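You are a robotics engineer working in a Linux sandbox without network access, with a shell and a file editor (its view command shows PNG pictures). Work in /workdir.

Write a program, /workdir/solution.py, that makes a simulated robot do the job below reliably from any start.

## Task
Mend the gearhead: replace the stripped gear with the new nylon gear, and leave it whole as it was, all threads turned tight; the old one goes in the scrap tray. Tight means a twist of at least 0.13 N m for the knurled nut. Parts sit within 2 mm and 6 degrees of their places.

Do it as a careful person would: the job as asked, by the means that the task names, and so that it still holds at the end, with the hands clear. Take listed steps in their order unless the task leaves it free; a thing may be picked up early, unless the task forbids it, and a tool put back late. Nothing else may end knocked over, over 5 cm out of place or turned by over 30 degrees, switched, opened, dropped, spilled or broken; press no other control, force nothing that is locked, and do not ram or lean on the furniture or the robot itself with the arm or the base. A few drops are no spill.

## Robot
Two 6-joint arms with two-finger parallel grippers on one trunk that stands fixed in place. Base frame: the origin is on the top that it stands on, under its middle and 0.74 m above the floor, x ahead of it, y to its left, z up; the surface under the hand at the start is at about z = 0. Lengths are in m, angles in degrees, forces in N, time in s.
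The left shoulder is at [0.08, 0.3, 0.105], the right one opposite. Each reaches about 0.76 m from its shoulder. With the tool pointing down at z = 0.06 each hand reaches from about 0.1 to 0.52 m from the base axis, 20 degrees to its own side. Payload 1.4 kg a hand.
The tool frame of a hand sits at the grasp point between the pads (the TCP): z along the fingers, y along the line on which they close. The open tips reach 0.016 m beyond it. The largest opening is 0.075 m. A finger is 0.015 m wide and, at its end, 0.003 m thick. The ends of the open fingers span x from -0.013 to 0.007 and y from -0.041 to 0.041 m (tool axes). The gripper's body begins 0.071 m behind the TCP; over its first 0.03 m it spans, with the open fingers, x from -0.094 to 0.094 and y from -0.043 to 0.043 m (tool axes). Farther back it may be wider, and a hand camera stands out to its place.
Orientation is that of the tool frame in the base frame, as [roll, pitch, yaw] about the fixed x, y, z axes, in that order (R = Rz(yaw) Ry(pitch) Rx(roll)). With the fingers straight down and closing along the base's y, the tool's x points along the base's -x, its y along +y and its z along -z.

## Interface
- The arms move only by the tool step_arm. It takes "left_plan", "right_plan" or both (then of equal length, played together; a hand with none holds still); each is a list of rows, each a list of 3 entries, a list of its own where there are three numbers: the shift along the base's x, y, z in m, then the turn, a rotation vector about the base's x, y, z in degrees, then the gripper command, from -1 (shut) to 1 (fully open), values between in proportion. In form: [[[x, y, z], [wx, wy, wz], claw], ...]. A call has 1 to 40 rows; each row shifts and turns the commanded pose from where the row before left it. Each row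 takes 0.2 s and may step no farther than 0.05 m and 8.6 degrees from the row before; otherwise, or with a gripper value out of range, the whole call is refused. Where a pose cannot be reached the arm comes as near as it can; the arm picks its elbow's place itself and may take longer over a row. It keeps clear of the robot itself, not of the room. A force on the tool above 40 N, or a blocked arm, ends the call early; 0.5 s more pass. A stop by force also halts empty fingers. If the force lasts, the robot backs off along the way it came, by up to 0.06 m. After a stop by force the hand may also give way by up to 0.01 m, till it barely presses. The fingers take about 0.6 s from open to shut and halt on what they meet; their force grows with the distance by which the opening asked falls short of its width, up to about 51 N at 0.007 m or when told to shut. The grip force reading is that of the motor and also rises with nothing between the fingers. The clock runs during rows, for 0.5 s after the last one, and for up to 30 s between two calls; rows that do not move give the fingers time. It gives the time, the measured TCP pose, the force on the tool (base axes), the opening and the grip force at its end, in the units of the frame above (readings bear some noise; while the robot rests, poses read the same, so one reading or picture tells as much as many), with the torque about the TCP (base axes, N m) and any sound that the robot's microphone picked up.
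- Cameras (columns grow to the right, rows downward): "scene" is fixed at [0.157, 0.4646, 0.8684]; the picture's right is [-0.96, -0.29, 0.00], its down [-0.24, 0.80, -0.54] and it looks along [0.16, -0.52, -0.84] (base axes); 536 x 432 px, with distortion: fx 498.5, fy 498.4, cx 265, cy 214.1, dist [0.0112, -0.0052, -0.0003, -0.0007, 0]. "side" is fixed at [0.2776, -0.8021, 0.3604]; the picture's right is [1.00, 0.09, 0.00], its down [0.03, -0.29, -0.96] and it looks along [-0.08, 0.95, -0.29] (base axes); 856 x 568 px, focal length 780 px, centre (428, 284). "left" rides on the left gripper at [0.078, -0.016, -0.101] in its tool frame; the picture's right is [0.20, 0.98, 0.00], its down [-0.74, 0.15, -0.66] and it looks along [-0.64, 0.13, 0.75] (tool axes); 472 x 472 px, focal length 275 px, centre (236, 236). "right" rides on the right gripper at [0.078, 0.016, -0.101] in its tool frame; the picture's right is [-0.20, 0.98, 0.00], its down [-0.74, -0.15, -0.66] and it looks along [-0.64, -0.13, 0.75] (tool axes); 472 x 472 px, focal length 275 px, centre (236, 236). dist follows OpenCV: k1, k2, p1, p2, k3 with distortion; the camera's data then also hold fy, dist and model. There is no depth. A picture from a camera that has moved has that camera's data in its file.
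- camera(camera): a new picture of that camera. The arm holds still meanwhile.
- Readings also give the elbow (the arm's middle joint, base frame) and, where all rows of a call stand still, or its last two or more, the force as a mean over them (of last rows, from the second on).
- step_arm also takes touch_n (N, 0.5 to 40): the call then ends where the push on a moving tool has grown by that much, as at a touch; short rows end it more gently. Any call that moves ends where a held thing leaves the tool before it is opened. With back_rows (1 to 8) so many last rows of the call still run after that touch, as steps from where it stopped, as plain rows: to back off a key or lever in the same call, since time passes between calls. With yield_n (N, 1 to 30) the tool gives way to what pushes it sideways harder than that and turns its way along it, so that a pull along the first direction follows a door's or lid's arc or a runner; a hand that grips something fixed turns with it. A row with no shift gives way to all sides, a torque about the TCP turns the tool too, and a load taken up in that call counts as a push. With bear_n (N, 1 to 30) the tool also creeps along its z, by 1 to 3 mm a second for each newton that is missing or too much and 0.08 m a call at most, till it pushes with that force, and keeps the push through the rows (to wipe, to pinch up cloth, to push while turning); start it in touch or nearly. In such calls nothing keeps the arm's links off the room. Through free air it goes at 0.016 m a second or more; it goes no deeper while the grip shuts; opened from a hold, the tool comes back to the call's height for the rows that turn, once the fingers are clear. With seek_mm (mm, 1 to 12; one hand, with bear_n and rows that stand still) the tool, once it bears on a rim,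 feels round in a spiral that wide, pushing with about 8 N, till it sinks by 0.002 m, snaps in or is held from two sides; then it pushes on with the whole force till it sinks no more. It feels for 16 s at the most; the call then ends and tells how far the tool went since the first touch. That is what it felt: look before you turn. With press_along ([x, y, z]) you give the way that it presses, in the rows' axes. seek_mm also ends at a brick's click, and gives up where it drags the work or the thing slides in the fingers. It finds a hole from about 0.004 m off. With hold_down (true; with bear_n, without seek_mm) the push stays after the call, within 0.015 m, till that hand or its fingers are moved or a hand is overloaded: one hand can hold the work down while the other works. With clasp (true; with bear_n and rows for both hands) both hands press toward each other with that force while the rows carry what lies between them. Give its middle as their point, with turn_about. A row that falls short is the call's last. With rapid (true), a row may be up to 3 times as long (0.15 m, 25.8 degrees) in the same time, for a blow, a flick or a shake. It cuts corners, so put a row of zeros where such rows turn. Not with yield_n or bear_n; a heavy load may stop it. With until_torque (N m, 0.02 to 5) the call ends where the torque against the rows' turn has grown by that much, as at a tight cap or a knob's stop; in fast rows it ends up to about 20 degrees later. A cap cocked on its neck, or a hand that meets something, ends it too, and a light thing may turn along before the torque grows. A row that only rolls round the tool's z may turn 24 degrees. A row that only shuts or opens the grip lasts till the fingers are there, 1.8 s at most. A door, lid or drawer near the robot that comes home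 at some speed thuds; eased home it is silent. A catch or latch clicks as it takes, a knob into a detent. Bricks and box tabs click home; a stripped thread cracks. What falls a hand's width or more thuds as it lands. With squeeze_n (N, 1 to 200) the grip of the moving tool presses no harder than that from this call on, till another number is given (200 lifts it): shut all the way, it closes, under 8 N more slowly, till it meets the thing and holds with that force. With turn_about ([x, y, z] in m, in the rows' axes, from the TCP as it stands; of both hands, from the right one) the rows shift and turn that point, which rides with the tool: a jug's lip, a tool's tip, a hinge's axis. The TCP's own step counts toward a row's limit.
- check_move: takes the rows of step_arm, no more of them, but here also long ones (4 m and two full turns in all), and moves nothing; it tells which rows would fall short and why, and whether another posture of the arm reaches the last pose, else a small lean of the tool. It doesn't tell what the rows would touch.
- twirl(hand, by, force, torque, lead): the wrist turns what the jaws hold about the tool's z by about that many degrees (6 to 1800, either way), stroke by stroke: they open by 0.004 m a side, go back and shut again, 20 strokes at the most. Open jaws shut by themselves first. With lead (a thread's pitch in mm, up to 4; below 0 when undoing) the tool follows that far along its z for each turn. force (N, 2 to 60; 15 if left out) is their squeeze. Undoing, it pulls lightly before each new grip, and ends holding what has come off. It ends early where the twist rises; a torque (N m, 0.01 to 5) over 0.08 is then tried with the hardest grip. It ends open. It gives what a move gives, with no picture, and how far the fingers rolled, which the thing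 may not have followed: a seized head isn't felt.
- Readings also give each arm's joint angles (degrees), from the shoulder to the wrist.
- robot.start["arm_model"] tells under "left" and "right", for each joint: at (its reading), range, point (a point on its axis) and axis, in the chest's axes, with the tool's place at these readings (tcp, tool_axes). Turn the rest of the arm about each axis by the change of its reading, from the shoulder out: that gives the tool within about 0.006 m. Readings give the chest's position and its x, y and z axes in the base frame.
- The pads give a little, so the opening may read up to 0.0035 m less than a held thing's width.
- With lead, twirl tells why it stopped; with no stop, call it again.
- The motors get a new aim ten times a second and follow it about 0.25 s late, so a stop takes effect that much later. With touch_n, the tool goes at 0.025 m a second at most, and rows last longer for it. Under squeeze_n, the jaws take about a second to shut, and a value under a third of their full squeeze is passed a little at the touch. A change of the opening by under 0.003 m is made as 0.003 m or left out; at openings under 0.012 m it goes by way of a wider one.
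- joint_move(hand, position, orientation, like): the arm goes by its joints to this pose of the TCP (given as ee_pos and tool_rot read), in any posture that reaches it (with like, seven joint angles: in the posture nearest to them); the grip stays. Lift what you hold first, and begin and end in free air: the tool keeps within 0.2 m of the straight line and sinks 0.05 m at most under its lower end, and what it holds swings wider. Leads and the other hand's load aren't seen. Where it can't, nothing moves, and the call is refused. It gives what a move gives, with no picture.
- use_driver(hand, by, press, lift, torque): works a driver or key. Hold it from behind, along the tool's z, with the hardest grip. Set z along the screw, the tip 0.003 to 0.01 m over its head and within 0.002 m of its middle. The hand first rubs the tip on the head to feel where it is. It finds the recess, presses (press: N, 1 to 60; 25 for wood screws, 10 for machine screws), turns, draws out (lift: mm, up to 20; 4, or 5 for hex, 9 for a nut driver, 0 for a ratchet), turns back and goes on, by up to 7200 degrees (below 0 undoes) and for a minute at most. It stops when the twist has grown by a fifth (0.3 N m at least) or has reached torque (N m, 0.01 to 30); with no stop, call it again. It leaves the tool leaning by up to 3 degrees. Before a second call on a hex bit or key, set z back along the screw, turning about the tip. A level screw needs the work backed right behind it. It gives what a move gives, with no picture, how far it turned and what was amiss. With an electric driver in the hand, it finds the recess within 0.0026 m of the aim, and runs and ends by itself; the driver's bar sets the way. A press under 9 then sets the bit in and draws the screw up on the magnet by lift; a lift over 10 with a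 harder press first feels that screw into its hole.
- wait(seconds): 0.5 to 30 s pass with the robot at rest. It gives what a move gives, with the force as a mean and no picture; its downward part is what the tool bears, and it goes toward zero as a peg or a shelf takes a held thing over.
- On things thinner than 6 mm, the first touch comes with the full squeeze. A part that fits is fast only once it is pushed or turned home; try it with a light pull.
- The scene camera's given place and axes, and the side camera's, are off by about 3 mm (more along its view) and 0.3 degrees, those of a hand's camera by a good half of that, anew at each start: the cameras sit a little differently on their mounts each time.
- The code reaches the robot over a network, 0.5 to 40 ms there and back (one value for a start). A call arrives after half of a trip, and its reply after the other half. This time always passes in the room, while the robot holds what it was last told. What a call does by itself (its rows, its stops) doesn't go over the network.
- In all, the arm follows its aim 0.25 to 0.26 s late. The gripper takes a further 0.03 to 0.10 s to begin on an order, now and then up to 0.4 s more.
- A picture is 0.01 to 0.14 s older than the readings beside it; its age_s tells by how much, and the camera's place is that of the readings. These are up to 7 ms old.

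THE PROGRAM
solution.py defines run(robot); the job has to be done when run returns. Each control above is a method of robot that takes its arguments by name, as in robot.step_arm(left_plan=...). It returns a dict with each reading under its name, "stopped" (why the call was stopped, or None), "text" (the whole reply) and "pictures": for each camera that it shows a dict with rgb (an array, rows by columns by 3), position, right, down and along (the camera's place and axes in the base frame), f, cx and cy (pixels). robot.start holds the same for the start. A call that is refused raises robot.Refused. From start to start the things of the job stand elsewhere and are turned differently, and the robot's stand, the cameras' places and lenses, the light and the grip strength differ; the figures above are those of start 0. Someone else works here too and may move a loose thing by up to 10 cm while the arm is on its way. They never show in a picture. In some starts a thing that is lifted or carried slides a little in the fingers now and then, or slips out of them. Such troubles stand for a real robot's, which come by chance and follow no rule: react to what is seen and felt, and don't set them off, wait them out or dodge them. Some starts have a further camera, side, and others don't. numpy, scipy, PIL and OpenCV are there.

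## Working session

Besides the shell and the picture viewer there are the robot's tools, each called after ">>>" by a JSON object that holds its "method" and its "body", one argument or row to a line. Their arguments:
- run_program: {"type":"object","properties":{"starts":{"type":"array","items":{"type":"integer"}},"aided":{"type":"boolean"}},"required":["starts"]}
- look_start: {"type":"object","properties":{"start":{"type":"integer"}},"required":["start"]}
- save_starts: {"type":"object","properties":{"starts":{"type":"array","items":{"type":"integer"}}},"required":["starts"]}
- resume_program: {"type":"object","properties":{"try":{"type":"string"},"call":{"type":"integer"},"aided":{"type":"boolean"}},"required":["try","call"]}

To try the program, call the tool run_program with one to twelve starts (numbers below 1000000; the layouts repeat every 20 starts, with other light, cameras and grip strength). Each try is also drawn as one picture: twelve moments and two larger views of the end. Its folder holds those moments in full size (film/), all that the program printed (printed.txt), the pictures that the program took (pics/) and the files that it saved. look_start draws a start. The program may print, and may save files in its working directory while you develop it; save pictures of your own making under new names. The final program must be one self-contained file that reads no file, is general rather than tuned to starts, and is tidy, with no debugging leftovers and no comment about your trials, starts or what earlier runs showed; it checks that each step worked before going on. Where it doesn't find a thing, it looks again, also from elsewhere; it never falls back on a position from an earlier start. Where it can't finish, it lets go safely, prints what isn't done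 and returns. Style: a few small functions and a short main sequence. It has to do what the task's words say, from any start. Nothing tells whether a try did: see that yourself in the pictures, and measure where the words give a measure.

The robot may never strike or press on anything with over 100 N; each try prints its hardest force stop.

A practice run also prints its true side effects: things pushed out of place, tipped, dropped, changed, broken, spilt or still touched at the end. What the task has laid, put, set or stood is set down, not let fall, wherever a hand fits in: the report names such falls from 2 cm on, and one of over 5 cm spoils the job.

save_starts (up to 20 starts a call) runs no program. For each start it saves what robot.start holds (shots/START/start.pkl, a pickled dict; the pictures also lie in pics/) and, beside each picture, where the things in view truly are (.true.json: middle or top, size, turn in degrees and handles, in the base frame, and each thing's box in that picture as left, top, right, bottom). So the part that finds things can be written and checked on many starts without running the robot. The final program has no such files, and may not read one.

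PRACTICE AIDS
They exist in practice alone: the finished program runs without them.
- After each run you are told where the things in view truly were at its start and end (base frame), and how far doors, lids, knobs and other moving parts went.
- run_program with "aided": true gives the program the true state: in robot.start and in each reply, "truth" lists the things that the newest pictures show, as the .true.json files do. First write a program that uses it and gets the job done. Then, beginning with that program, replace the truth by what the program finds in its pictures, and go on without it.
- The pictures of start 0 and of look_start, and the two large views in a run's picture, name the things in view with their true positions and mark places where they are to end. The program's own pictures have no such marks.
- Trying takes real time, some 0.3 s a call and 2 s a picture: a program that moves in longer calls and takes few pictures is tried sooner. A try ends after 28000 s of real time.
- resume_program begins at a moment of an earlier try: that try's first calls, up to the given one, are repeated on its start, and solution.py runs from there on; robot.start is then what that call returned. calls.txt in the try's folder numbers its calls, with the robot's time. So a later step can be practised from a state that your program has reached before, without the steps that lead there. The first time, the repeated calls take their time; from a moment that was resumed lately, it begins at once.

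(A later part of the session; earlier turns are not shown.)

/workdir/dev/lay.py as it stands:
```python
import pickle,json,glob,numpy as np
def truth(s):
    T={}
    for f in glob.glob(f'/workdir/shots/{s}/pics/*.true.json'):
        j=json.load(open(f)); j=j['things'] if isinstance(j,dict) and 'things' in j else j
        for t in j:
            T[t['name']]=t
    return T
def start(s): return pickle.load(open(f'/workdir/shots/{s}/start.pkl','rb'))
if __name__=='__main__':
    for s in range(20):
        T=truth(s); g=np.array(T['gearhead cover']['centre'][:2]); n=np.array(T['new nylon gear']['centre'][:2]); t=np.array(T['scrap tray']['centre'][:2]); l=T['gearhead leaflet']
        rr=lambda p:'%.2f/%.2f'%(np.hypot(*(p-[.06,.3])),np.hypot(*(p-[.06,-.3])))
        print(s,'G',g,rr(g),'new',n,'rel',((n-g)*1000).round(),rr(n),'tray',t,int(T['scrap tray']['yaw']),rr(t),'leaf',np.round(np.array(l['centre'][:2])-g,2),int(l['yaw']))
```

```bash
cd /workdir; ls dev dev/old; wc -l dev/c*; cat dev/build.sh dev/final.sh; cat dev/m6.py
```

```text
dev:
S1.pkl
__pycache__
build.sh
c0_head.txt
c1_geom.py
c2_arm.py
c3_model.py
c4_bench.py
c5_nut.py
c6_job.py
c7_main.py
cal1.py
cal2.py
cal3.py
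cal4.py
cal5.py
cal6.py
cal7.py
d1.py
data_013_start20.pkl
data_013_start24.pkl
data_013_start26.pkl
data_013_start35.pkl
dd.py
devtools.py
dumplies.py
e1.py
e10.py
e11.py
e12.py
e2.py
e3.py
e4.py
e5.py
e6.py
e7.py
e8.py
e9.py
ed.py
ends.py
ev.sh
exp_flip.sh
fake.py
final.sh
fing.pkl
fits.py
grp.pkl
inject.py
kin.py
lay.py
lib0.py
lies_021_start100.pkl
lies_021_start101.pkl
lies_021_start103.pkl
lies_021_start104.pkl
lies_021_start105.pkl
lies_021_start106.pkl
lies_021_start107.pkl
lies_021_start109.pkl
lies_021_start111.pkl
lies_022_start106.pkl
lies_022_start111.pkl
lies_022_start113.pkl
lies_022_start114.pkl
lies_022_start116.pkl
lies_022_start117.pkl
lies_022_start125.pkl
lies_023_start130.pkl
lies_023_start132.pkl
lies_023_start133.pkl
lies_023_start134.pkl
lies_023_start135.pkl
lies_023_start136.pkl
lies_023_start137.pkl
lies_023_start138.pkl
lies_023_start139.pkl
lies_023_start140.pkl
lies_027_start144.pkl
lies_027_start147.pkl
lies_027_start149.pkl
lies_027_start154.pkl
lies_027_start155.pkl
m1.py
m2.py
m3.py
m4.py
m4head.py
m5.py
m6.py
mkcp.py
off.py
old
p1.py
p2.py
r1.py
resume.sh
same.py
show.sh
slide.py
t1.py
t10.py
t11.py
t12.py
t13.py
t14.py
t15.py
t2.py
t3.py
t4.py
t5.py
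t6.py
t7.py
t8.py
t9.py
tw.py
tw2.py
tw3.py
unused.py
vis0.py
weak.py
zoom.py

dev/old:
c1_geom.py
c2_arm.py
c3_model.py
v1
v10
v2
v3
v4
v5
v6
v7
v8
v9
     5 dev/c0_head.txt
   362 dev/c1_geom.py
   336 dev/c2_arm.py
   140 dev/c3_model.py
   180 dev/c4_bench.py
    88 dev/c5_nut.py
   655 dev/c6_job.py
    17 dev/c7_main.py
    61 dev/cal1.py
    60 dev/cal2.py
    16 dev/cal3.py
    20 dev/cal4.py
    82 dev/cal5.py
    28 dev/cal6.py
    22 dev/cal7.py
  2072 total
#!/bin/bash
# build.sh main.py : concatenates the parts with the development hooks
cd /workdir/dev
( echo "import sys; sys.path.insert(0,'/workdir/dev')"; echo "from devtools import *"; cat c[0-9]_*.py; cat "$1" ) > ../solution.py
python3 -m py_compile ../solution.py && rm -rf ../__pycache__
#!/bin/bash
# final.sh : concatenates the parts without the development hooks
cd /workdir/dev
cat c0_head.txt c[1-9]_*.py | grep -v '^ *note(' > ../solution.py
python3 -m py_compile ../solution.py && rm -rf ../__pycache__


# development only: puts the new gear at awkward places, and fetches it from there
import lay
CASES = {104: 'cover', 110: None, 111: (.164, -.272), 131: (.15, -.32), 106: (.125, -.225), 124: (.076, 0), 130: (.03, .068),
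         144: (.04, -.065), 114: (.145, -.29, 25), 150: 'stuck', 107: (.16, .29), 109: (.06, .05)}
def stuck(job):
    arm = job.use(job.arms[0]); place = np.array([.089, 0, TRAVEL]); inward = np.array([-.096, -.995, 0])
    def raw(T):
        try: arm.swing(*arm.way(arm.pose(), T, 0.05, 20 * DEG))
        except Mishap as m: log('MISHAP', m)
    for k in range(4):
        raw(arm.facing(place + .12 * inward, 100 * DEG)); raw(arm.facing(place + [0, -.04, -.04, .04][k] * inward, [100, 50, 50, 50][k] * DEG))
        for j in range(3):
            try: arm.move(OPEN)
            except Mishap as m: log('MISHAP in a still row', m)
def run(robot):
    key = np.array(robot.start['pictures']['scene']['position'])
    case = next(c for s, c in CASES.items() if norm(np.array(lay.start(s)['pictures']['scene']['position']) - key) < 1e-6)
    job = Job(Spy(robot)); job.survey(); gear, right = job.new_gear, job.arms[0]
    log('case', case)
    if case == 'stuck': stuck(job)
    if case == 'cover':
        job.parts.append(Part('ghost', COVER, level((.164, -.016, 0))))
    def place(part):
        arm = job.arms[int(case[1] > 0.02)]; job.fetch(arm, part); was = part.gripped, job.start_pose
        centre = min([np.zeros(3), arm.foot * [1, 1, 0]], key=lambda c: norm(c[:2] - case[:2])); out = np.r_[case[:2], 0] - centre
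        for k in range(20):
            spot = level(np.r_[case[:2], 0] + out / norm(out) * k * .004)
            tools = [t for _, t in job.grasps(arm, part, spot, job.turned_holds(part))]
            if len(case) > 2: tools = [raised(nudge(t, [0, 0, 0, 0, case[2] * DEG, 0]), .008) for t in tools]
            tool = next((t for t in tools if arm.reaches(t)), None)
            if tool is not None: break
        log('placing at', spot[:3, 3], 'roll', arm.roll(tool) / DEG)
        job.carry(arm, tool); job.set_down(arm, tool); job.rest(arm); arm.look()
        if norm(gap(part.pose, job.start_pose)[:2]) < .1: part.pose = job.start_pose
    def bring(part):
        job.fetch(right, part); job.carry(right, right.facing(job.frame[:3, 3] + [0, 0, .1])); job.park(right)
    job.start_pose = gear.pose
    try:
        if isinstance(case, tuple): job.do(place, gear)
        if case != 'stuck': job.do(bring, gear)
        print('DONE', case)
    except Trouble as t: log('TROUBLE', t); print('TROUBLE', t)
    for arm in job.arms: job.withdraw(arm)
```

```bash
cd /workdir; cat dev/c0_head.txt dev/c1_geom.py dev/c4*.py
```

```text
"""Mends the gearhead: takes it apart, scraps the stripped gear, fits the new one and closes it again.

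The fixed cameras find the things. The hands' cameras measure each grasp and each seat against the
gearhead's own edges, which also tells how far the soft arms lie from their readings.
"""
import itertools

import cv2
import numpy as np
from scipy.spatial.transform import Rotation

MM = 0.001
DEG = np.pi / 180


class Trouble(Exception):
    """A step that did not work out."""


class Mishap(Trouble):
    """A step that went wrong in such a way that it may be tried again."""


# ---------------------------------------------------------------- poses

def turn(vector):
    return cv2.Rodrigues(np.array(vector, float))[0]


def pose(place=(0, 0, 0), axes=None):
    T = np.eye(4)
    T[:3, 3] = place
    if axes is not None:
        T[:3, :3] = axes
    return T


def level(place, yaw=0.0):
    return pose(place, turn([0, 0, yaw]))


def spun(yaw):
    return level((0, 0, 0), yaw)


def down(place, yaw):
    """Tool pose with the fingers straight down and the camera looking toward yaw."""
    return level(place, yaw) @ np.diag([-1.0, 1, -1, 1])


def heading(T):
    """The yaw of a level pose or of a tool that points down."""
    return np.arctan2(*T[1::-1, 0] * np.sign(T[2, 2]))


def nudge(T, step):
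    """T shifted by step[:3] and turned about its own origin by step[3:]."""
    return pose(T[:3, 3] + step[:3], turn(step[3:6]) @ T[:3, :3])


def gap(to, start):
    """The step that nudges start onto to."""
    spin = Rotation.from_matrix(to[:3, :3] @ start[:3, :3].T).as_rotvec()
    return np.r_[to[:3, 3] - start[:3, 3], spin]


def raised(T, height):
    return pose([0, 0, height]) @ T


def at_height(T, z):
    return raised(T, z - T[2, 3])


def apply(T, points):
    return np.asarray(points) @ T[:3, :3].T + T[:3, 3]


def inverse(T):
    return np.linalg.inv(T)


def norm(vector):
    return float(np.linalg.norm(vector))


def wrap(angle, period=2 * np.pi):
    return (angle + period / 2) % period - period / 2


def steps(reach, step):
    return np.arange(-int(reach / step), int(reach / step) + 1) * step


def variants(T, shifts, yaws):
    """T shifted by each combination of shifts along x, y and z, and turned about its own z by each yaw."""
    steps = np.zeros((np.prod([len(shift) for shift in shifts]), 1, 4, 4))
    steps[:, 0, :3, 3] = np.stack(np.meshgrid(*shifts), -1).reshape(-1, 3)
    return (steps + [T @ spun(yaw) for yaw in yaws]).reshape(-1, 4, 4)


def first(pair):
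    return pair[0]


def slopes(function, size, step=1e-5):
    """Derivatives at zero of a function of a vector, one column for each entry."""
    base = function(np.zeros(size))
    return np.stack([(function(e * step) - base) / step for e in np.eye(size)], -1)


def doubt(shift_mm, turn_deg):
    """Covariance of a nudge."""
    return np.diag(np.r_[np.ones(3) * shift_mm * MM, np.ones(3) * turn_deg * DEG] ** 2)


# ---------------------------------------------------------------- outlines
# An outline is an array of pairs: a point on an edge and one a little further along it.
# Closed outlines run anticlockwise.

def line(a, b, step=3 * MM):
    a, b = np.array(a, float), np.array(b, float)
    count = max(2, int(norm(b - a) / step))
    share = (np.arange(count)[:, None] + [0.5, 0.51]) / count
    return a + share[..., None] * (b - a)


def path(corners, step=3 * MM):
    return np.concatenate([line(a, b, step) for a, b in zip(corners, corners[1:])])


def rectangle(x0, x1, y0, y1, z, step=3 * MM):
    return path([(x0, y0, z), (x1, y0, z), (x1, y1, z), (x0, y1, z), (x0, y0, z)], step)


def ring(centre, radius, z, count=16):
    angle = np.arange(count)[:, None] * 2 * np.pi / count + [0, 0.01]
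    return np.stack([centre[0] + radius * np.cos(angle), centre[1] + radius * np.sin(angle),
                     np.full_like(angle, z)], -1)


def post(centre, radius, z0, z1, eye):
    """The two flanks of an upright cylinder, seen from eye."""
    aside = (eye[:2] - centre)[::-1] * [1, -1] * radius / norm(eye[:2] - centre)
    return np.concatenate([line([*foot, z0], [*foot, z1], 6 * MM) for foot in (centre - aside, centre + aside)])


def teeth(count, z):
    """The flanks and gaps of a gear with a tooth toward x."""
    root, tip = (0.75 * count + np.array([-1.7, 1.35])) * MM
    tooth = np.concatenate([line((root, s * 1.44 * MM, z), (tip, s * 0.6 * MM, z)) for s in (-1, 1)])
    gaps = apply(spun(np.pi / count), ring((0, 0), root, z, count))
    return np.concatenate([gaps] + [apply(spun(k * 2 * np.pi / count), tooth) for k in range(count)])


def normals(pairs):
    along = pairs[..., 1, :2] - pairs[..., 0, :2]
    return along[..., ::-1] * [1, -1] / (np.linalg.norm(along, axis=-1, keepdims=True) + 1e-12)


def block(centre, half_x, half_y, z0, z1):
    x, y = centre[:2]
    return np.array([[x - half_x, y - half_y, z0], [x + half_x, y + half_y, z1]])


def box(*measures):
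    return np.stack(np.meshgrid(*block(*measures).T), -1).reshape(-1, 3)


def drum(centre, radius, z0, z1):
    return np.vstack([ring(centre, radius, z, 14)[:, 0] for z in (z0, z1)])


class Shape:
    """A thing's edges, and the blocks that may hide them."""

    def __init__(self, edges, blocks=()):
        self.pairs = np.concatenate(edges)
        self.blocks = np.reshape(blocks, (-1, 2, 3))

    def shown(self, eye):
        points = self.pairs[:, 0]
        reach = (self.blocks[None] - points[:, None, None]) / (eye - points + 1e-9)[:, None, None]
        enter, leave = reach.min(2).max(2), reach.max(2).min(2)
        return ~((leave > np.maximum(enter, 0) + 0.003) & (enter < 1)).any(1)


# ---------------------------------------------------------------- pictures

def sample(image, pixels):
    pixels = np.asarray(pixels, np.float32)
    return cv2.remap(image, pixels[..., 0], pixels[..., 1], cv2.INTER_LINEAR,
                     borderMode=cv2.BORDER_REPLICATE)


class View:
    """A picture with the pose of its camera."""

    def __init__(self, picture):
        self.rgb = picture["rgb"]
        self.image = cv2.GaussianBlur(self.rgb.astype(np.float32), (0, 0), 0.6)
        axes = np.transpose([picture["right"], picture["down"], picture["along"]])
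        self.pose = pose(picture["position"], Rotation.from_matrix(axes).as_matrix())
        self.focal = np.array([picture["f"], picture.get("fy", picture["f"])])
        self.centre = np.array([picture["cx"], picture["cy"]]) - 0.5
        self.lens = picture.get("dist")
        self.blocked = np.ones(self.rgb.shape[:2], np.float32)
        self.blocked[3:-3, 3:-3] = 0

    def project(self, points, camera=None):
        camera = self.pose if camera is None else camera
        local = (points - camera[:3, 3]) @ camera[:3, :3]
        flat = local[..., :2] / np.maximum(local[..., 2:], 1e-3)
        if self.lens is not None:
            k1, k2, p1, p2, k3 = self.lens
            r2 = np.minimum((flat ** 2).sum(-1, keepdims=True), 1)
            skew = 2 * (flat @ [p2, p1])[..., None]
            flat = flat * (1 + r2 * (k1 + r2 * (k2 + r2 * k3)) + skew) + r2 * [p2, p1]
        return flat * self.focal + self.centre

    def free(self, pixels):
        return sample(self.blocked, pixels[None])[0] < 0.5

    def without(self, hulls):
        """A copy in which the things inside these hulls are masked."""
        view = object.__new__(View)
        view.__dict__.update(self.__dict__, blocked=self.blocked.copy())
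        for points in hulls:
            points = points[(points - self.pose[:3, 3]) @ self.pose[:3, 2] > 0.01]
            if len(points):
                outline = cv2.convexHull(np.int32(self.project(points).round()))
                cv2.fillPoly(view.blocked, [outline], 1)
                cv2.polylines(view.blocked, [outline], True, 1, 3)
        return view

    def mask(self, colour):
        """Pixels of a colour, told by their hue and brightness against the green mat's."""
        light = np.log(cv2.GaussianBlur(self.image, (0, 0), 0.6) + 6)
        tone = np.dstack([light[..., [0, 2]] - light[..., [1]], light[..., 0]])
        mat = tone[(tone[..., :2].sum(2) < -0.27) & (tone[..., :2].max(2) < 0)]
        red, blue, bright = np.moveaxis(tone - (np.median(mat, 0) if len(mat) else [-0.23, -0.23, 4.7]), 2, 0)
        other = (red + blue > 0.17) | (np.abs(red - blue) > 0.15)
        return np.float32({"blue": (blue - red > 0.07) & (blue > 0.14), "red": red > 0.6, "other": other,
                           "pale": other & (bright > 0.2), "dark": other & (bright < 0.2)}[colour])

    def glare(self, pixels, across):
        """Whether the picture is too bright for the camera before and behind each pixel."""
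        return sample(self.image, [pixels - 2 * across, pixels + 2 * across]).min(2) > 246

    def edges(self, pixels, across, span):
        """Offset to the best edge across each pixel, and its weight."""
        steps = np.arange(-span - 1, span + 1.01, 0.5)
        probes = pixels[:, None] + steps[:, None] * across[:, None]
        along = (across[:, ::-1] * [1, -1])[:, None]
        profile = sum(sample(self.image, probes + k * along) for k in (-1, 0, 1)) / 3
        slope = np.linalg.norm(profile[:, 2:] - profile[:, :-2], axis=2)
        before, here, after, steps = slope[:, :-2], slope[:, 1:-1], slope[:, 2:], steps[2:-2]
        score = np.sqrt(here) * (here >= np.maximum(before, after)) * np.exp(-0.5 * (steps / span) ** 2)
        best = np.arange(len(pixels)), score.argmax(1)
        bend = np.minimum(before[best] - 2 * here[best] + after[best], -1e-6)
        offset = steps[best[1]] + 0.25 * (before[best] - after[best]) / bend
        # What is too bright for the camera looks larger than it is.
        glare = self.glare(pixels + offset[:, None] * across, across)
        offset += 0.5 * (1.0 * glare[1] - glare[0])
        found = (score[best] > 0) & (here[best] > 5)
        return np.where(found, offset, 0), np.where(found, np.minimum(here[best] / 20, 1), 0)

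    def agreement(self, outlines, blur):
        """How well each of some drawn outlines lies on edges of its own direction."""
        gx, gy = (cv2.Sobel(self.image, cv2.CV_32F, *order) / 8 for order in ((1, 0), (0, 1)))
        xx, xy, yy = (gx * gx).sum(2), (gx * gy).sum(2), (gy * gy).sum(2)
        field = np.dstack([xx - yy, 2 * xy]) * ((1 - self.blocked) / (xx + yy + 100))[..., None]
        found = sample(cv2.GaussianBlur(field, (0, 0), blur), outlines[:, :, 0])
        nx, ny = np.moveaxis(normals(outlines), 2, 0)
        return (found[..., 0] * (nx * nx - ny * ny) + found[..., 1] * 2 * nx * ny).sum(1)

    def best_shift(self, pairs, reach):
        """The shift in pixels that lays a drawn outline best on the picture."""
        shifts = np.mgrid[-reach:reach + 1:2, -reach:reach + 1:2].reshape(2, -1).T
        return shifts[self.agreement(pairs + shifts[:, None, None], 2).argmax()] if len(pairs) else np.zeros(2)

    def measure(self, shape, guesses, spread, keep=5, spans=(2, 1.5, 1.5)):
        """The fit of a shape from the best of many guesses at its pose."""
        points = np.einsum("gij,pkj->gpki", guesses[:, :3, :3], shape.pairs, optimize=True)
        outlines = self.project(points + guesses[:, None, None, :3, 3])
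        fits = []
        for T in guesses[np.argsort(-self.agreement(outlines, 0.6))[:keep]]:
            shown = shape.shown(apply(inverse(T), self.pose[:3, 3]))
            fit = Fit(self, lambda x: self.project(apply(nudge(T, x), shape.pairs)), lambda x: shown, spread, spans)
            fit.pose = nudge(T, fit.x)
            fits.append(fit)
        return max(fits, key=lambda fit: fit.count * fit.share)

    def register(self, shape, frame, spread):
        """The fit of the camera's own pose to a shape that stands at frame."""
        points, axes = apply(frame, shape.pairs), self.pose[:3, :3]

        def draw(x):
            return self.project(points, nudge(self.pose, x))

        def shown(x):
            return shape.shown(apply(inverse(frame), self.pose[:3, 3] + x[:3]))

        fits = [Fit(self, draw, shown, spread, spans) for spans in ((3, 2, 1.5, 1.5), (7, 5, 3, 2, 1.5, 1.5))]
        for roll in np.arange(-6, 7, 2) * DEG if spread[3, 3] > DEG ** 2 else ():
            guess = np.r_[0, 0, 0, axes[:, 2] * roll]
            pairs = draw(guess)
            shift = self.best_shift(pairs[shown(guess) & self.free(pairs[:, 0])], 56) / self.focal
            guess[3:] += 0.85 * axes @ [shift[1], -shift[0], 0]
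            fits.append(Fit(self, draw, shown, spread, (10, 8, 6, 4, 3, 2, 1.5, 1.5), guess))
        return max(fits, key=lambda fit: fit.count * fit.share)

    def search(self, kind, near, reach):
        """Where a thing of this kind fills a patch of its colour best: a score up to 1 and the pose."""
        steps = np.arange(-reach, reach, kind.margin * 0.7)
        places = np.stack(np.meshgrid(steps, steps, [0]), -1).reshape(-1, 3) + near
        own, ground = (np.dstack([self.mask(colour), 1 - self.blocked])
                       for colour in (kind.colour, "other" if kind.round else kind.colour))
        core = np.linalg.norm(kind.rim[:, 0, :2], axis=1).min() - kind.margin

        def cover(points, layers=own):
            """The shares of points that are in sight, and of those that have the colour."""
            parts = np.array_split(self.project(points), len(points) // 30000 + 1)
            colour, sight = np.moveaxis(np.concatenate([sample(layers, part) for part in parts]), 2, 0)
            return sight.mean(1), (colour * sight).sum(1) / (sight.sum(1) + 0.01)

        places = places[cover(places[:, None] + ring((0, 0), core, kind.rim[0, 0, 2], 8)[:, 0])[1] > 0.5]
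        best = 0, None
        for yaw in kind.yaws if len(places) else ():
            rim = apply(spun(yaw), kind.rim)
            edge, out = places[:, None] + rim[:, 0], np.pad(normals(rim), ((0, 0), (0, 1)))
            outside = edge + kind.margin * out
            outside[((self.pose[:3, 3] - edge) * out).sum(2) > 0, 2] = near[2]
            (seen, filled), (seen_round, spilt) = cover(edge - kind.margin * out), cover(outside, ground)
            score = (filled - spilt) * np.minimum(np.minimum(seen, 1.3 * seen_round) / 0.6, 1)
            if score.max() > best[0]:
                best = score.max(), level(places[score > score.max() - 0.01][:9].mean(0), yaw)
        return best


class Fit:
    """Parameters that lay an outline on a picture's edges.

    draw(x) gives the outline in pixels, shown(x) the samples in sight, and
    spread is the covariance of x about zero before the picture is seen.
    """

    def __init__(self, view, draw, shown, spread, spans, guess=None):
        root = np.linalg.cholesky(spread)
        x = np.zeros(len(root)) if guess is None else np.array(guess, float)
        for span in spans:
            pairs = draw(x)
            pixels, across = pairs[:, 0], normals(pairs)
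            offset, weight = view.edges(pixels, across, span)
            seen = shown(x) & view.free(pixels) & ~view.glare(pixels, across).all(0)
            J = slopes(lambda d: (draw(x + d)[:, 0] * across).sum(1), len(x), 1e-6) @ root
            step = np.zeros(len(x))
            for scale in np.array([0.8, 0.55, 0.4, 0.3, 0.25, 0.25]) * span:
                trust = 0.5 * seen * weight / (1 + ((offset - J @ step) / scale) ** 2) ** 2
                H = J.T @ (J * trust[:, None]) + np.eye(len(x))
                step = np.linalg.solve(H, J.T @ (trust * offset) - np.linalg.solve(root, x))
            x = x + root @ step
        self.x, self.spread = x, root @ np.linalg.inv(H) @ root.T
        self.pixels, self.seen = pixels, seen
        self.hit = seen & (weight > 0) & (np.abs(offset - J @ step) < 0.7)
        self.count = int(self.hit.sum())
        self.share = self.count / max(seen.sum(), 1)


# ---------------------------------------------------------------- the bench

CELL = 4 * MM


def hand_points(T, jaws, bearing):
    """Points on the outside of the fingers, the gripper's body, its camera and the wrist."""
    fingers = [(x, side * (jaws / 2 + 0.003 + flare * rise), TIP - rise)
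               for rise in np.arange(0, 0.075, 0.008) for side in (-1, 1) for flare in (0, 0.2, 0.4)
               for x in np.linspace(0.007, -0.007 - max(rise, 1.6 * rise - 0.025), 5)]
    body = [(x, y, -0.071 - 0.2 * max(x, 0)) for x in np.arange(-0.1, 0.11, 0.02) for y in (-0.045, 0, 0.045)]
    wrist = apply(level(apply(T, [-0.044, 0, -0.14]), bearing), [(0.11, y, 0) for y in (-0.035, 0, 0.035)])
    return np.vstack([apply(T, fingers + body), wrist])


class Bench:
    """A map of where the mat is bare."""

    def __init__(self):
        self.corner = np.array([-0.1, -0.6])
        self.places = np.stack(np.meshgrid(np.arange(200), np.arange(300), [0]), -1)[:, :, 0] * CELL
        self.places[..., :2] += self.corner
        self.bare = np.zeros(self.places.shape[:2], bool)

    def cells(self, points):
        index = ((points[..., :2] - self.corner) / CELL).round().astype(np.int32)
        return np.clip(index, 0, np.array(self.bare.shape[::-1]) - 1)

    def patch(self, points):
        return cv2.fillPoly(np.zeros(self.bare.shape, np.uint8), [cv2.convexHull(self.cells(points))], 1) > 0

    def see(self, view):
        """Takes in a picture, and gives the cells where it shows something other than mat."""
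        pixels = view.project(self.places)
        other, blocked = sample(view.mask("other"), pixels), sample(view.blocked, pixels)
        shown = (blocked < 0.1) & (np.linalg.norm(self.places - view.pose[:3, 3], axis=2) < 2.2 * view.pose[2, 3])
        self.bare |= shown & (other < 0.5)
        return shown & (other >= 0.5)

    def confine(self, view):
        """A copy of a picture with all masked that is too large for a gear or lies over ground never seen bare."""
        view = view.without([])
        flat = (np.dstack(np.indices(view.blocked.shape)[::-1]) - view.centre) / view.focal
        rays = flat @ view.pose[:3, :2].T + view.pose[:3, 2]
        depth = view.pose[2, 3] / np.maximum(-rays[..., 2:], 1e-3)
        bare = self.read(cv2.erode(np.uint8(self.bare), np.ones((3, 3))), view.pose[:3, 3] + rays * depth)
        large = np.zeros_like(bare)
        for tone in "pale", "dark":
            patches = cv2.erode(np.uint8(view.mask(tone) > view.blocked), np.ones((3, 3)))
            for outline in cv2.findContours(patches, cv2.RETR_EXTERNAL, cv2.CHAIN_APPROX_NONE)[0]:
                scale = np.median(depth[outline[..., 1], outline[..., 0]]) / view.focal[0]
                if cv2.contourArea(outline) * scale ** 2 > 0.065 ** 2:
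                    cv2.fillPoly(large, [outline], 1)
        view.blocked[bare <= cv2.dilate(large, np.ones((5, 5)))] = 1
        return view

    def read(self, layer, points):
        cells = self.cells(points)
        return layer[cells[..., 1], cells[..., 0]]

    def stack(self, hulls):
        return np.max([self.patch(hull) * np.float32(hull[:, 2].max()) for hull in hulls], 0)

    def unknown(self, hulls):
        """The cells that were never seen bare, apart from those at these things."""
        return ~self.bare & (cv2.dilate(self.stack(hulls), np.ones((5, 5))) == 0)

    def heights(self, hulls, skipped, berth=0.0):
        """How high things stand, but for the skipped ones.

        What is not known may rise steeply from its edge, and like a wall from its sides, for as far as berth.
        """
        depth = cv2.distanceTransform(np.uint8(self.unknown(hulls + skipped)), cv2.DIST_L2, 3) * CELL
        depth = np.minimum(cv2.dilate(depth, np.ones((2 * int(berth / CELL) + 1, 1))), 8 * depth)
        return np.maximum(self.stack(hulls), np.minimum(3 * depth, 0.01 + 2 * depth))

    def room(self, heights, arm, T, jaws, bodies=()):
        """How far the hand at T and the bodies in it stay above what stands round them. The mat may be nearer."""
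        heights = cv2.dilate(np.where(heights > 0, heights, np.float32(-0.006)), np.ones((3, 3)))
        points = hand_points(T, jaws, arm.bearing(T[:3, 3]))
        return min([*points[:, 2] - self.read(heights, points),
                    *(body[:, 2].min() - heights[self.patch(body)].max() for body in bodies)])

    def spots(self, heights, kind, yaw, near, margin):
        """Poses in which a thing has bare mat all round it, the nearest first."""
        rim = self.cells(apply(level(np.r_[self.corner + 25 * CELL, 0], yaw), kind.rim[:, 0]))
        taken = cv2.dilate(np.uint8(heights > 0), cv2.fillPoly(np.zeros((51, 51), np.uint8), [rim], 1))
        places = self.places[::2, ::2][cv2.distanceTransform(1 - taken, cv2.DIST_L2, 3)[::2, ::2] * CELL > margin]
        return [level(place, yaw) for place in places[np.argsort(np.linalg.norm(places - near, axis=1))]]


# ---------------------------------------------------------------- parts that have tumbled

VOXEL = 3 * MM
PITCHES = np.array([-45, 30]) * DEG


class Silhouettes:
    """Finds how a part lies from several pictures; each comes with the evidence of its pixels, from -1 to 1.

    The part lies on the mat or on one of the hulls, never on ground that is not known.
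    Only its two widest bodies are drawn, since a polished shaft mirrors what is round it.
    """

    def __init__(self, kind, pictures, bench, hulls, near):
        self.kind, self.pictures, self.bench, self.near = kind, pictures, bench, near * [1, 1, 0]
        self.middle = kind.bodies[0].mean(0)
        self.bodies, self.hull = [body - self.middle for body in kind.bodies[:2]], kind.hull - self.middle
        self.sizes = np.sort(np.ptp(kind.bodies[0], axis=0))
        self.low = cv2.erode(bench.stack(hulls) + bench.unknown(hulls), np.ones((3, 3)))
        self.high = cv2.dilate(bench.stack(hulls), np.ones((3, 3)))
        self.random = np.random.default_rng(0)

    def guesses(self, count=60000):
        """Poses that the pictures leave room for."""
        corner = self.near - [44 * VOXEL, 44 * VOXEL, 0]
        voxels = np.moveaxis(np.indices((89, 89, 36)), 0, 3) * VOXEL + corner
        volume = np.mean([sample(cv2.GaussianBlur(evidence, (0, 0), 1.5), view.project(voxels.reshape(89, -1, 3)))
                          for view, evidence in self.pictures], 0).reshape(89, 89, 36)
        weight = np.maximum(volume.ravel().astype(float) - 0.3, 1e-6) ** 2
        places = self.random.choice(voxels.reshape(-1, 3), count, p=weight / weight.sum())
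        axes = Rotation.from_quat(self.random.normal(size=(count, 4))).as_matrix()
        if not self.kind.round:
            axes[axes[:, 2, 2] < 0, :, 1:] *= -1
        shares = [0.85] if self.kind.round else [0.85, 0.4]
        inner = np.vstack([share * body for body in self.bodies for share in shares])
        index = ((places[:, None] + inner @ axes.transpose(0, 2, 1) - corner) / VOXEL).round().astype(int)
        filled = volume[tuple(np.clip(index, 0, [88, 88, 35]).transpose(2, 0, 1))].mean(1)
        sunk = np.maximum(-(places[:, 2] + (axes[:, 2] @ self.hull.T).min(1)) - VOXEL, 0)
        return [pose(places[k], axes[k]) for k in np.argsort(50 * sunk - filled)[:200]]

    def score(self, T):
        """The evidence inside the part's outline, less a fine for a pose in which it could not lie."""
        area = 0
        for view, evidence in self.pictures:
            inside = np.zeros(evidence.shape, np.uint8)
            for body in self.bodies:
                cv2.fillConvexPoly(inside, cv2.convexHull(np.int32(view.project(apply(T, body)) * 8)), 1, shift=3)
            area += evidence[inside > 0].sum() * (0.85 * norm(self.near - view.pose[:3, 3]) / view.focal[0]) ** 2
        points = apply(T, self.hull)
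        low, high = self.bench.read(self.low, points), self.bench.read(self.high, points)
        fine = max((low - points[:, 2]).max() - 0.003, (points[:, 2] - high).min() - 0.02, 0) / self.sizes[2]
        if not high.any():
            tilt = np.arccos(T[2, 2].clip(-1, 1))
            fine += abs(points[:, 2].min()) / self.sizes[2] + 0.5 * np.abs(tilt - self.kind.rests).min()
        return area / (self.sizes[1:].prod() * len(self.pictures)) - fine

    def climb(self, T):
        best, stride = (self.score(T), T), np.repeat([0.12 * self.sizes[2], 0.3], 3)
        for scale in np.geomspace(1, 0.06, 350):
            step = self.random.normal(size=6) * stride * self.random.integers(2, size=6)
            T = nudge(best[1], scale * step)
            best = max(best, (self.score(T), T), key=first)
        return best

    def find(self):
        """The score and the pose that explain the pictures best."""
        score, T = max(map(self.climb, sorted(self.guesses(), key=self.score)[-8:]), key=first)
        return score, T @ pose(-self.middle)


def pinches(kind, T, body):
    """Ways to take a body of a part that lies at T between the fingertips; a box may also go by opposite edges.

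    Each is the tool's pose, the width, and the frame in the part that the hand can then bring level onto the mat.
    """
    axis, step, slant = ([0, 0, 1], 4 * MM, 0) if kind.round else ([0, 1, 0], 10 * MM, 46 * DEG)
    places = body.mean(0) + np.outer(steps(0.35 * np.ptp(body @ axis), step), axis)
    for place, grip, slant in itertools.product(places, kind.grips, steps(slant, 15 * DEG)):
        middle = level(place, grip) @ pose(axes=turn([slant, 0, 0]))
        depth, width = 0.0035 + 0.02 * abs(np.sin(slant)), np.ptp(body @ middle[:3, 1])
        for pitch in np.arange(-180, 180, 7.5) * DEG:
            tool = middle @ pose(axes=turn([0, np.pi + pitch, 0])) @ pose([0, 0, depth - TIP])
            if (T @ tool)[2, 2] < -0.7 and abs((T @ tool)[2, 1]) < 0.26:
                rest = middle @ pose(axes=turn([0, pitch - np.clip(pitch, *PITCHES), 0])) @ spun(-grip)
                hull, hand = apply(inverse(rest), kind.hull), hand_points(inverse(rest) @ tool, 0, 0)
                lowest = min(hull[:, 2].min(), hand[:, 2].min() - 0.004)
                yield T @ tool, width, rest @ pose([*hull.mean(0)[:2], lowest])
```

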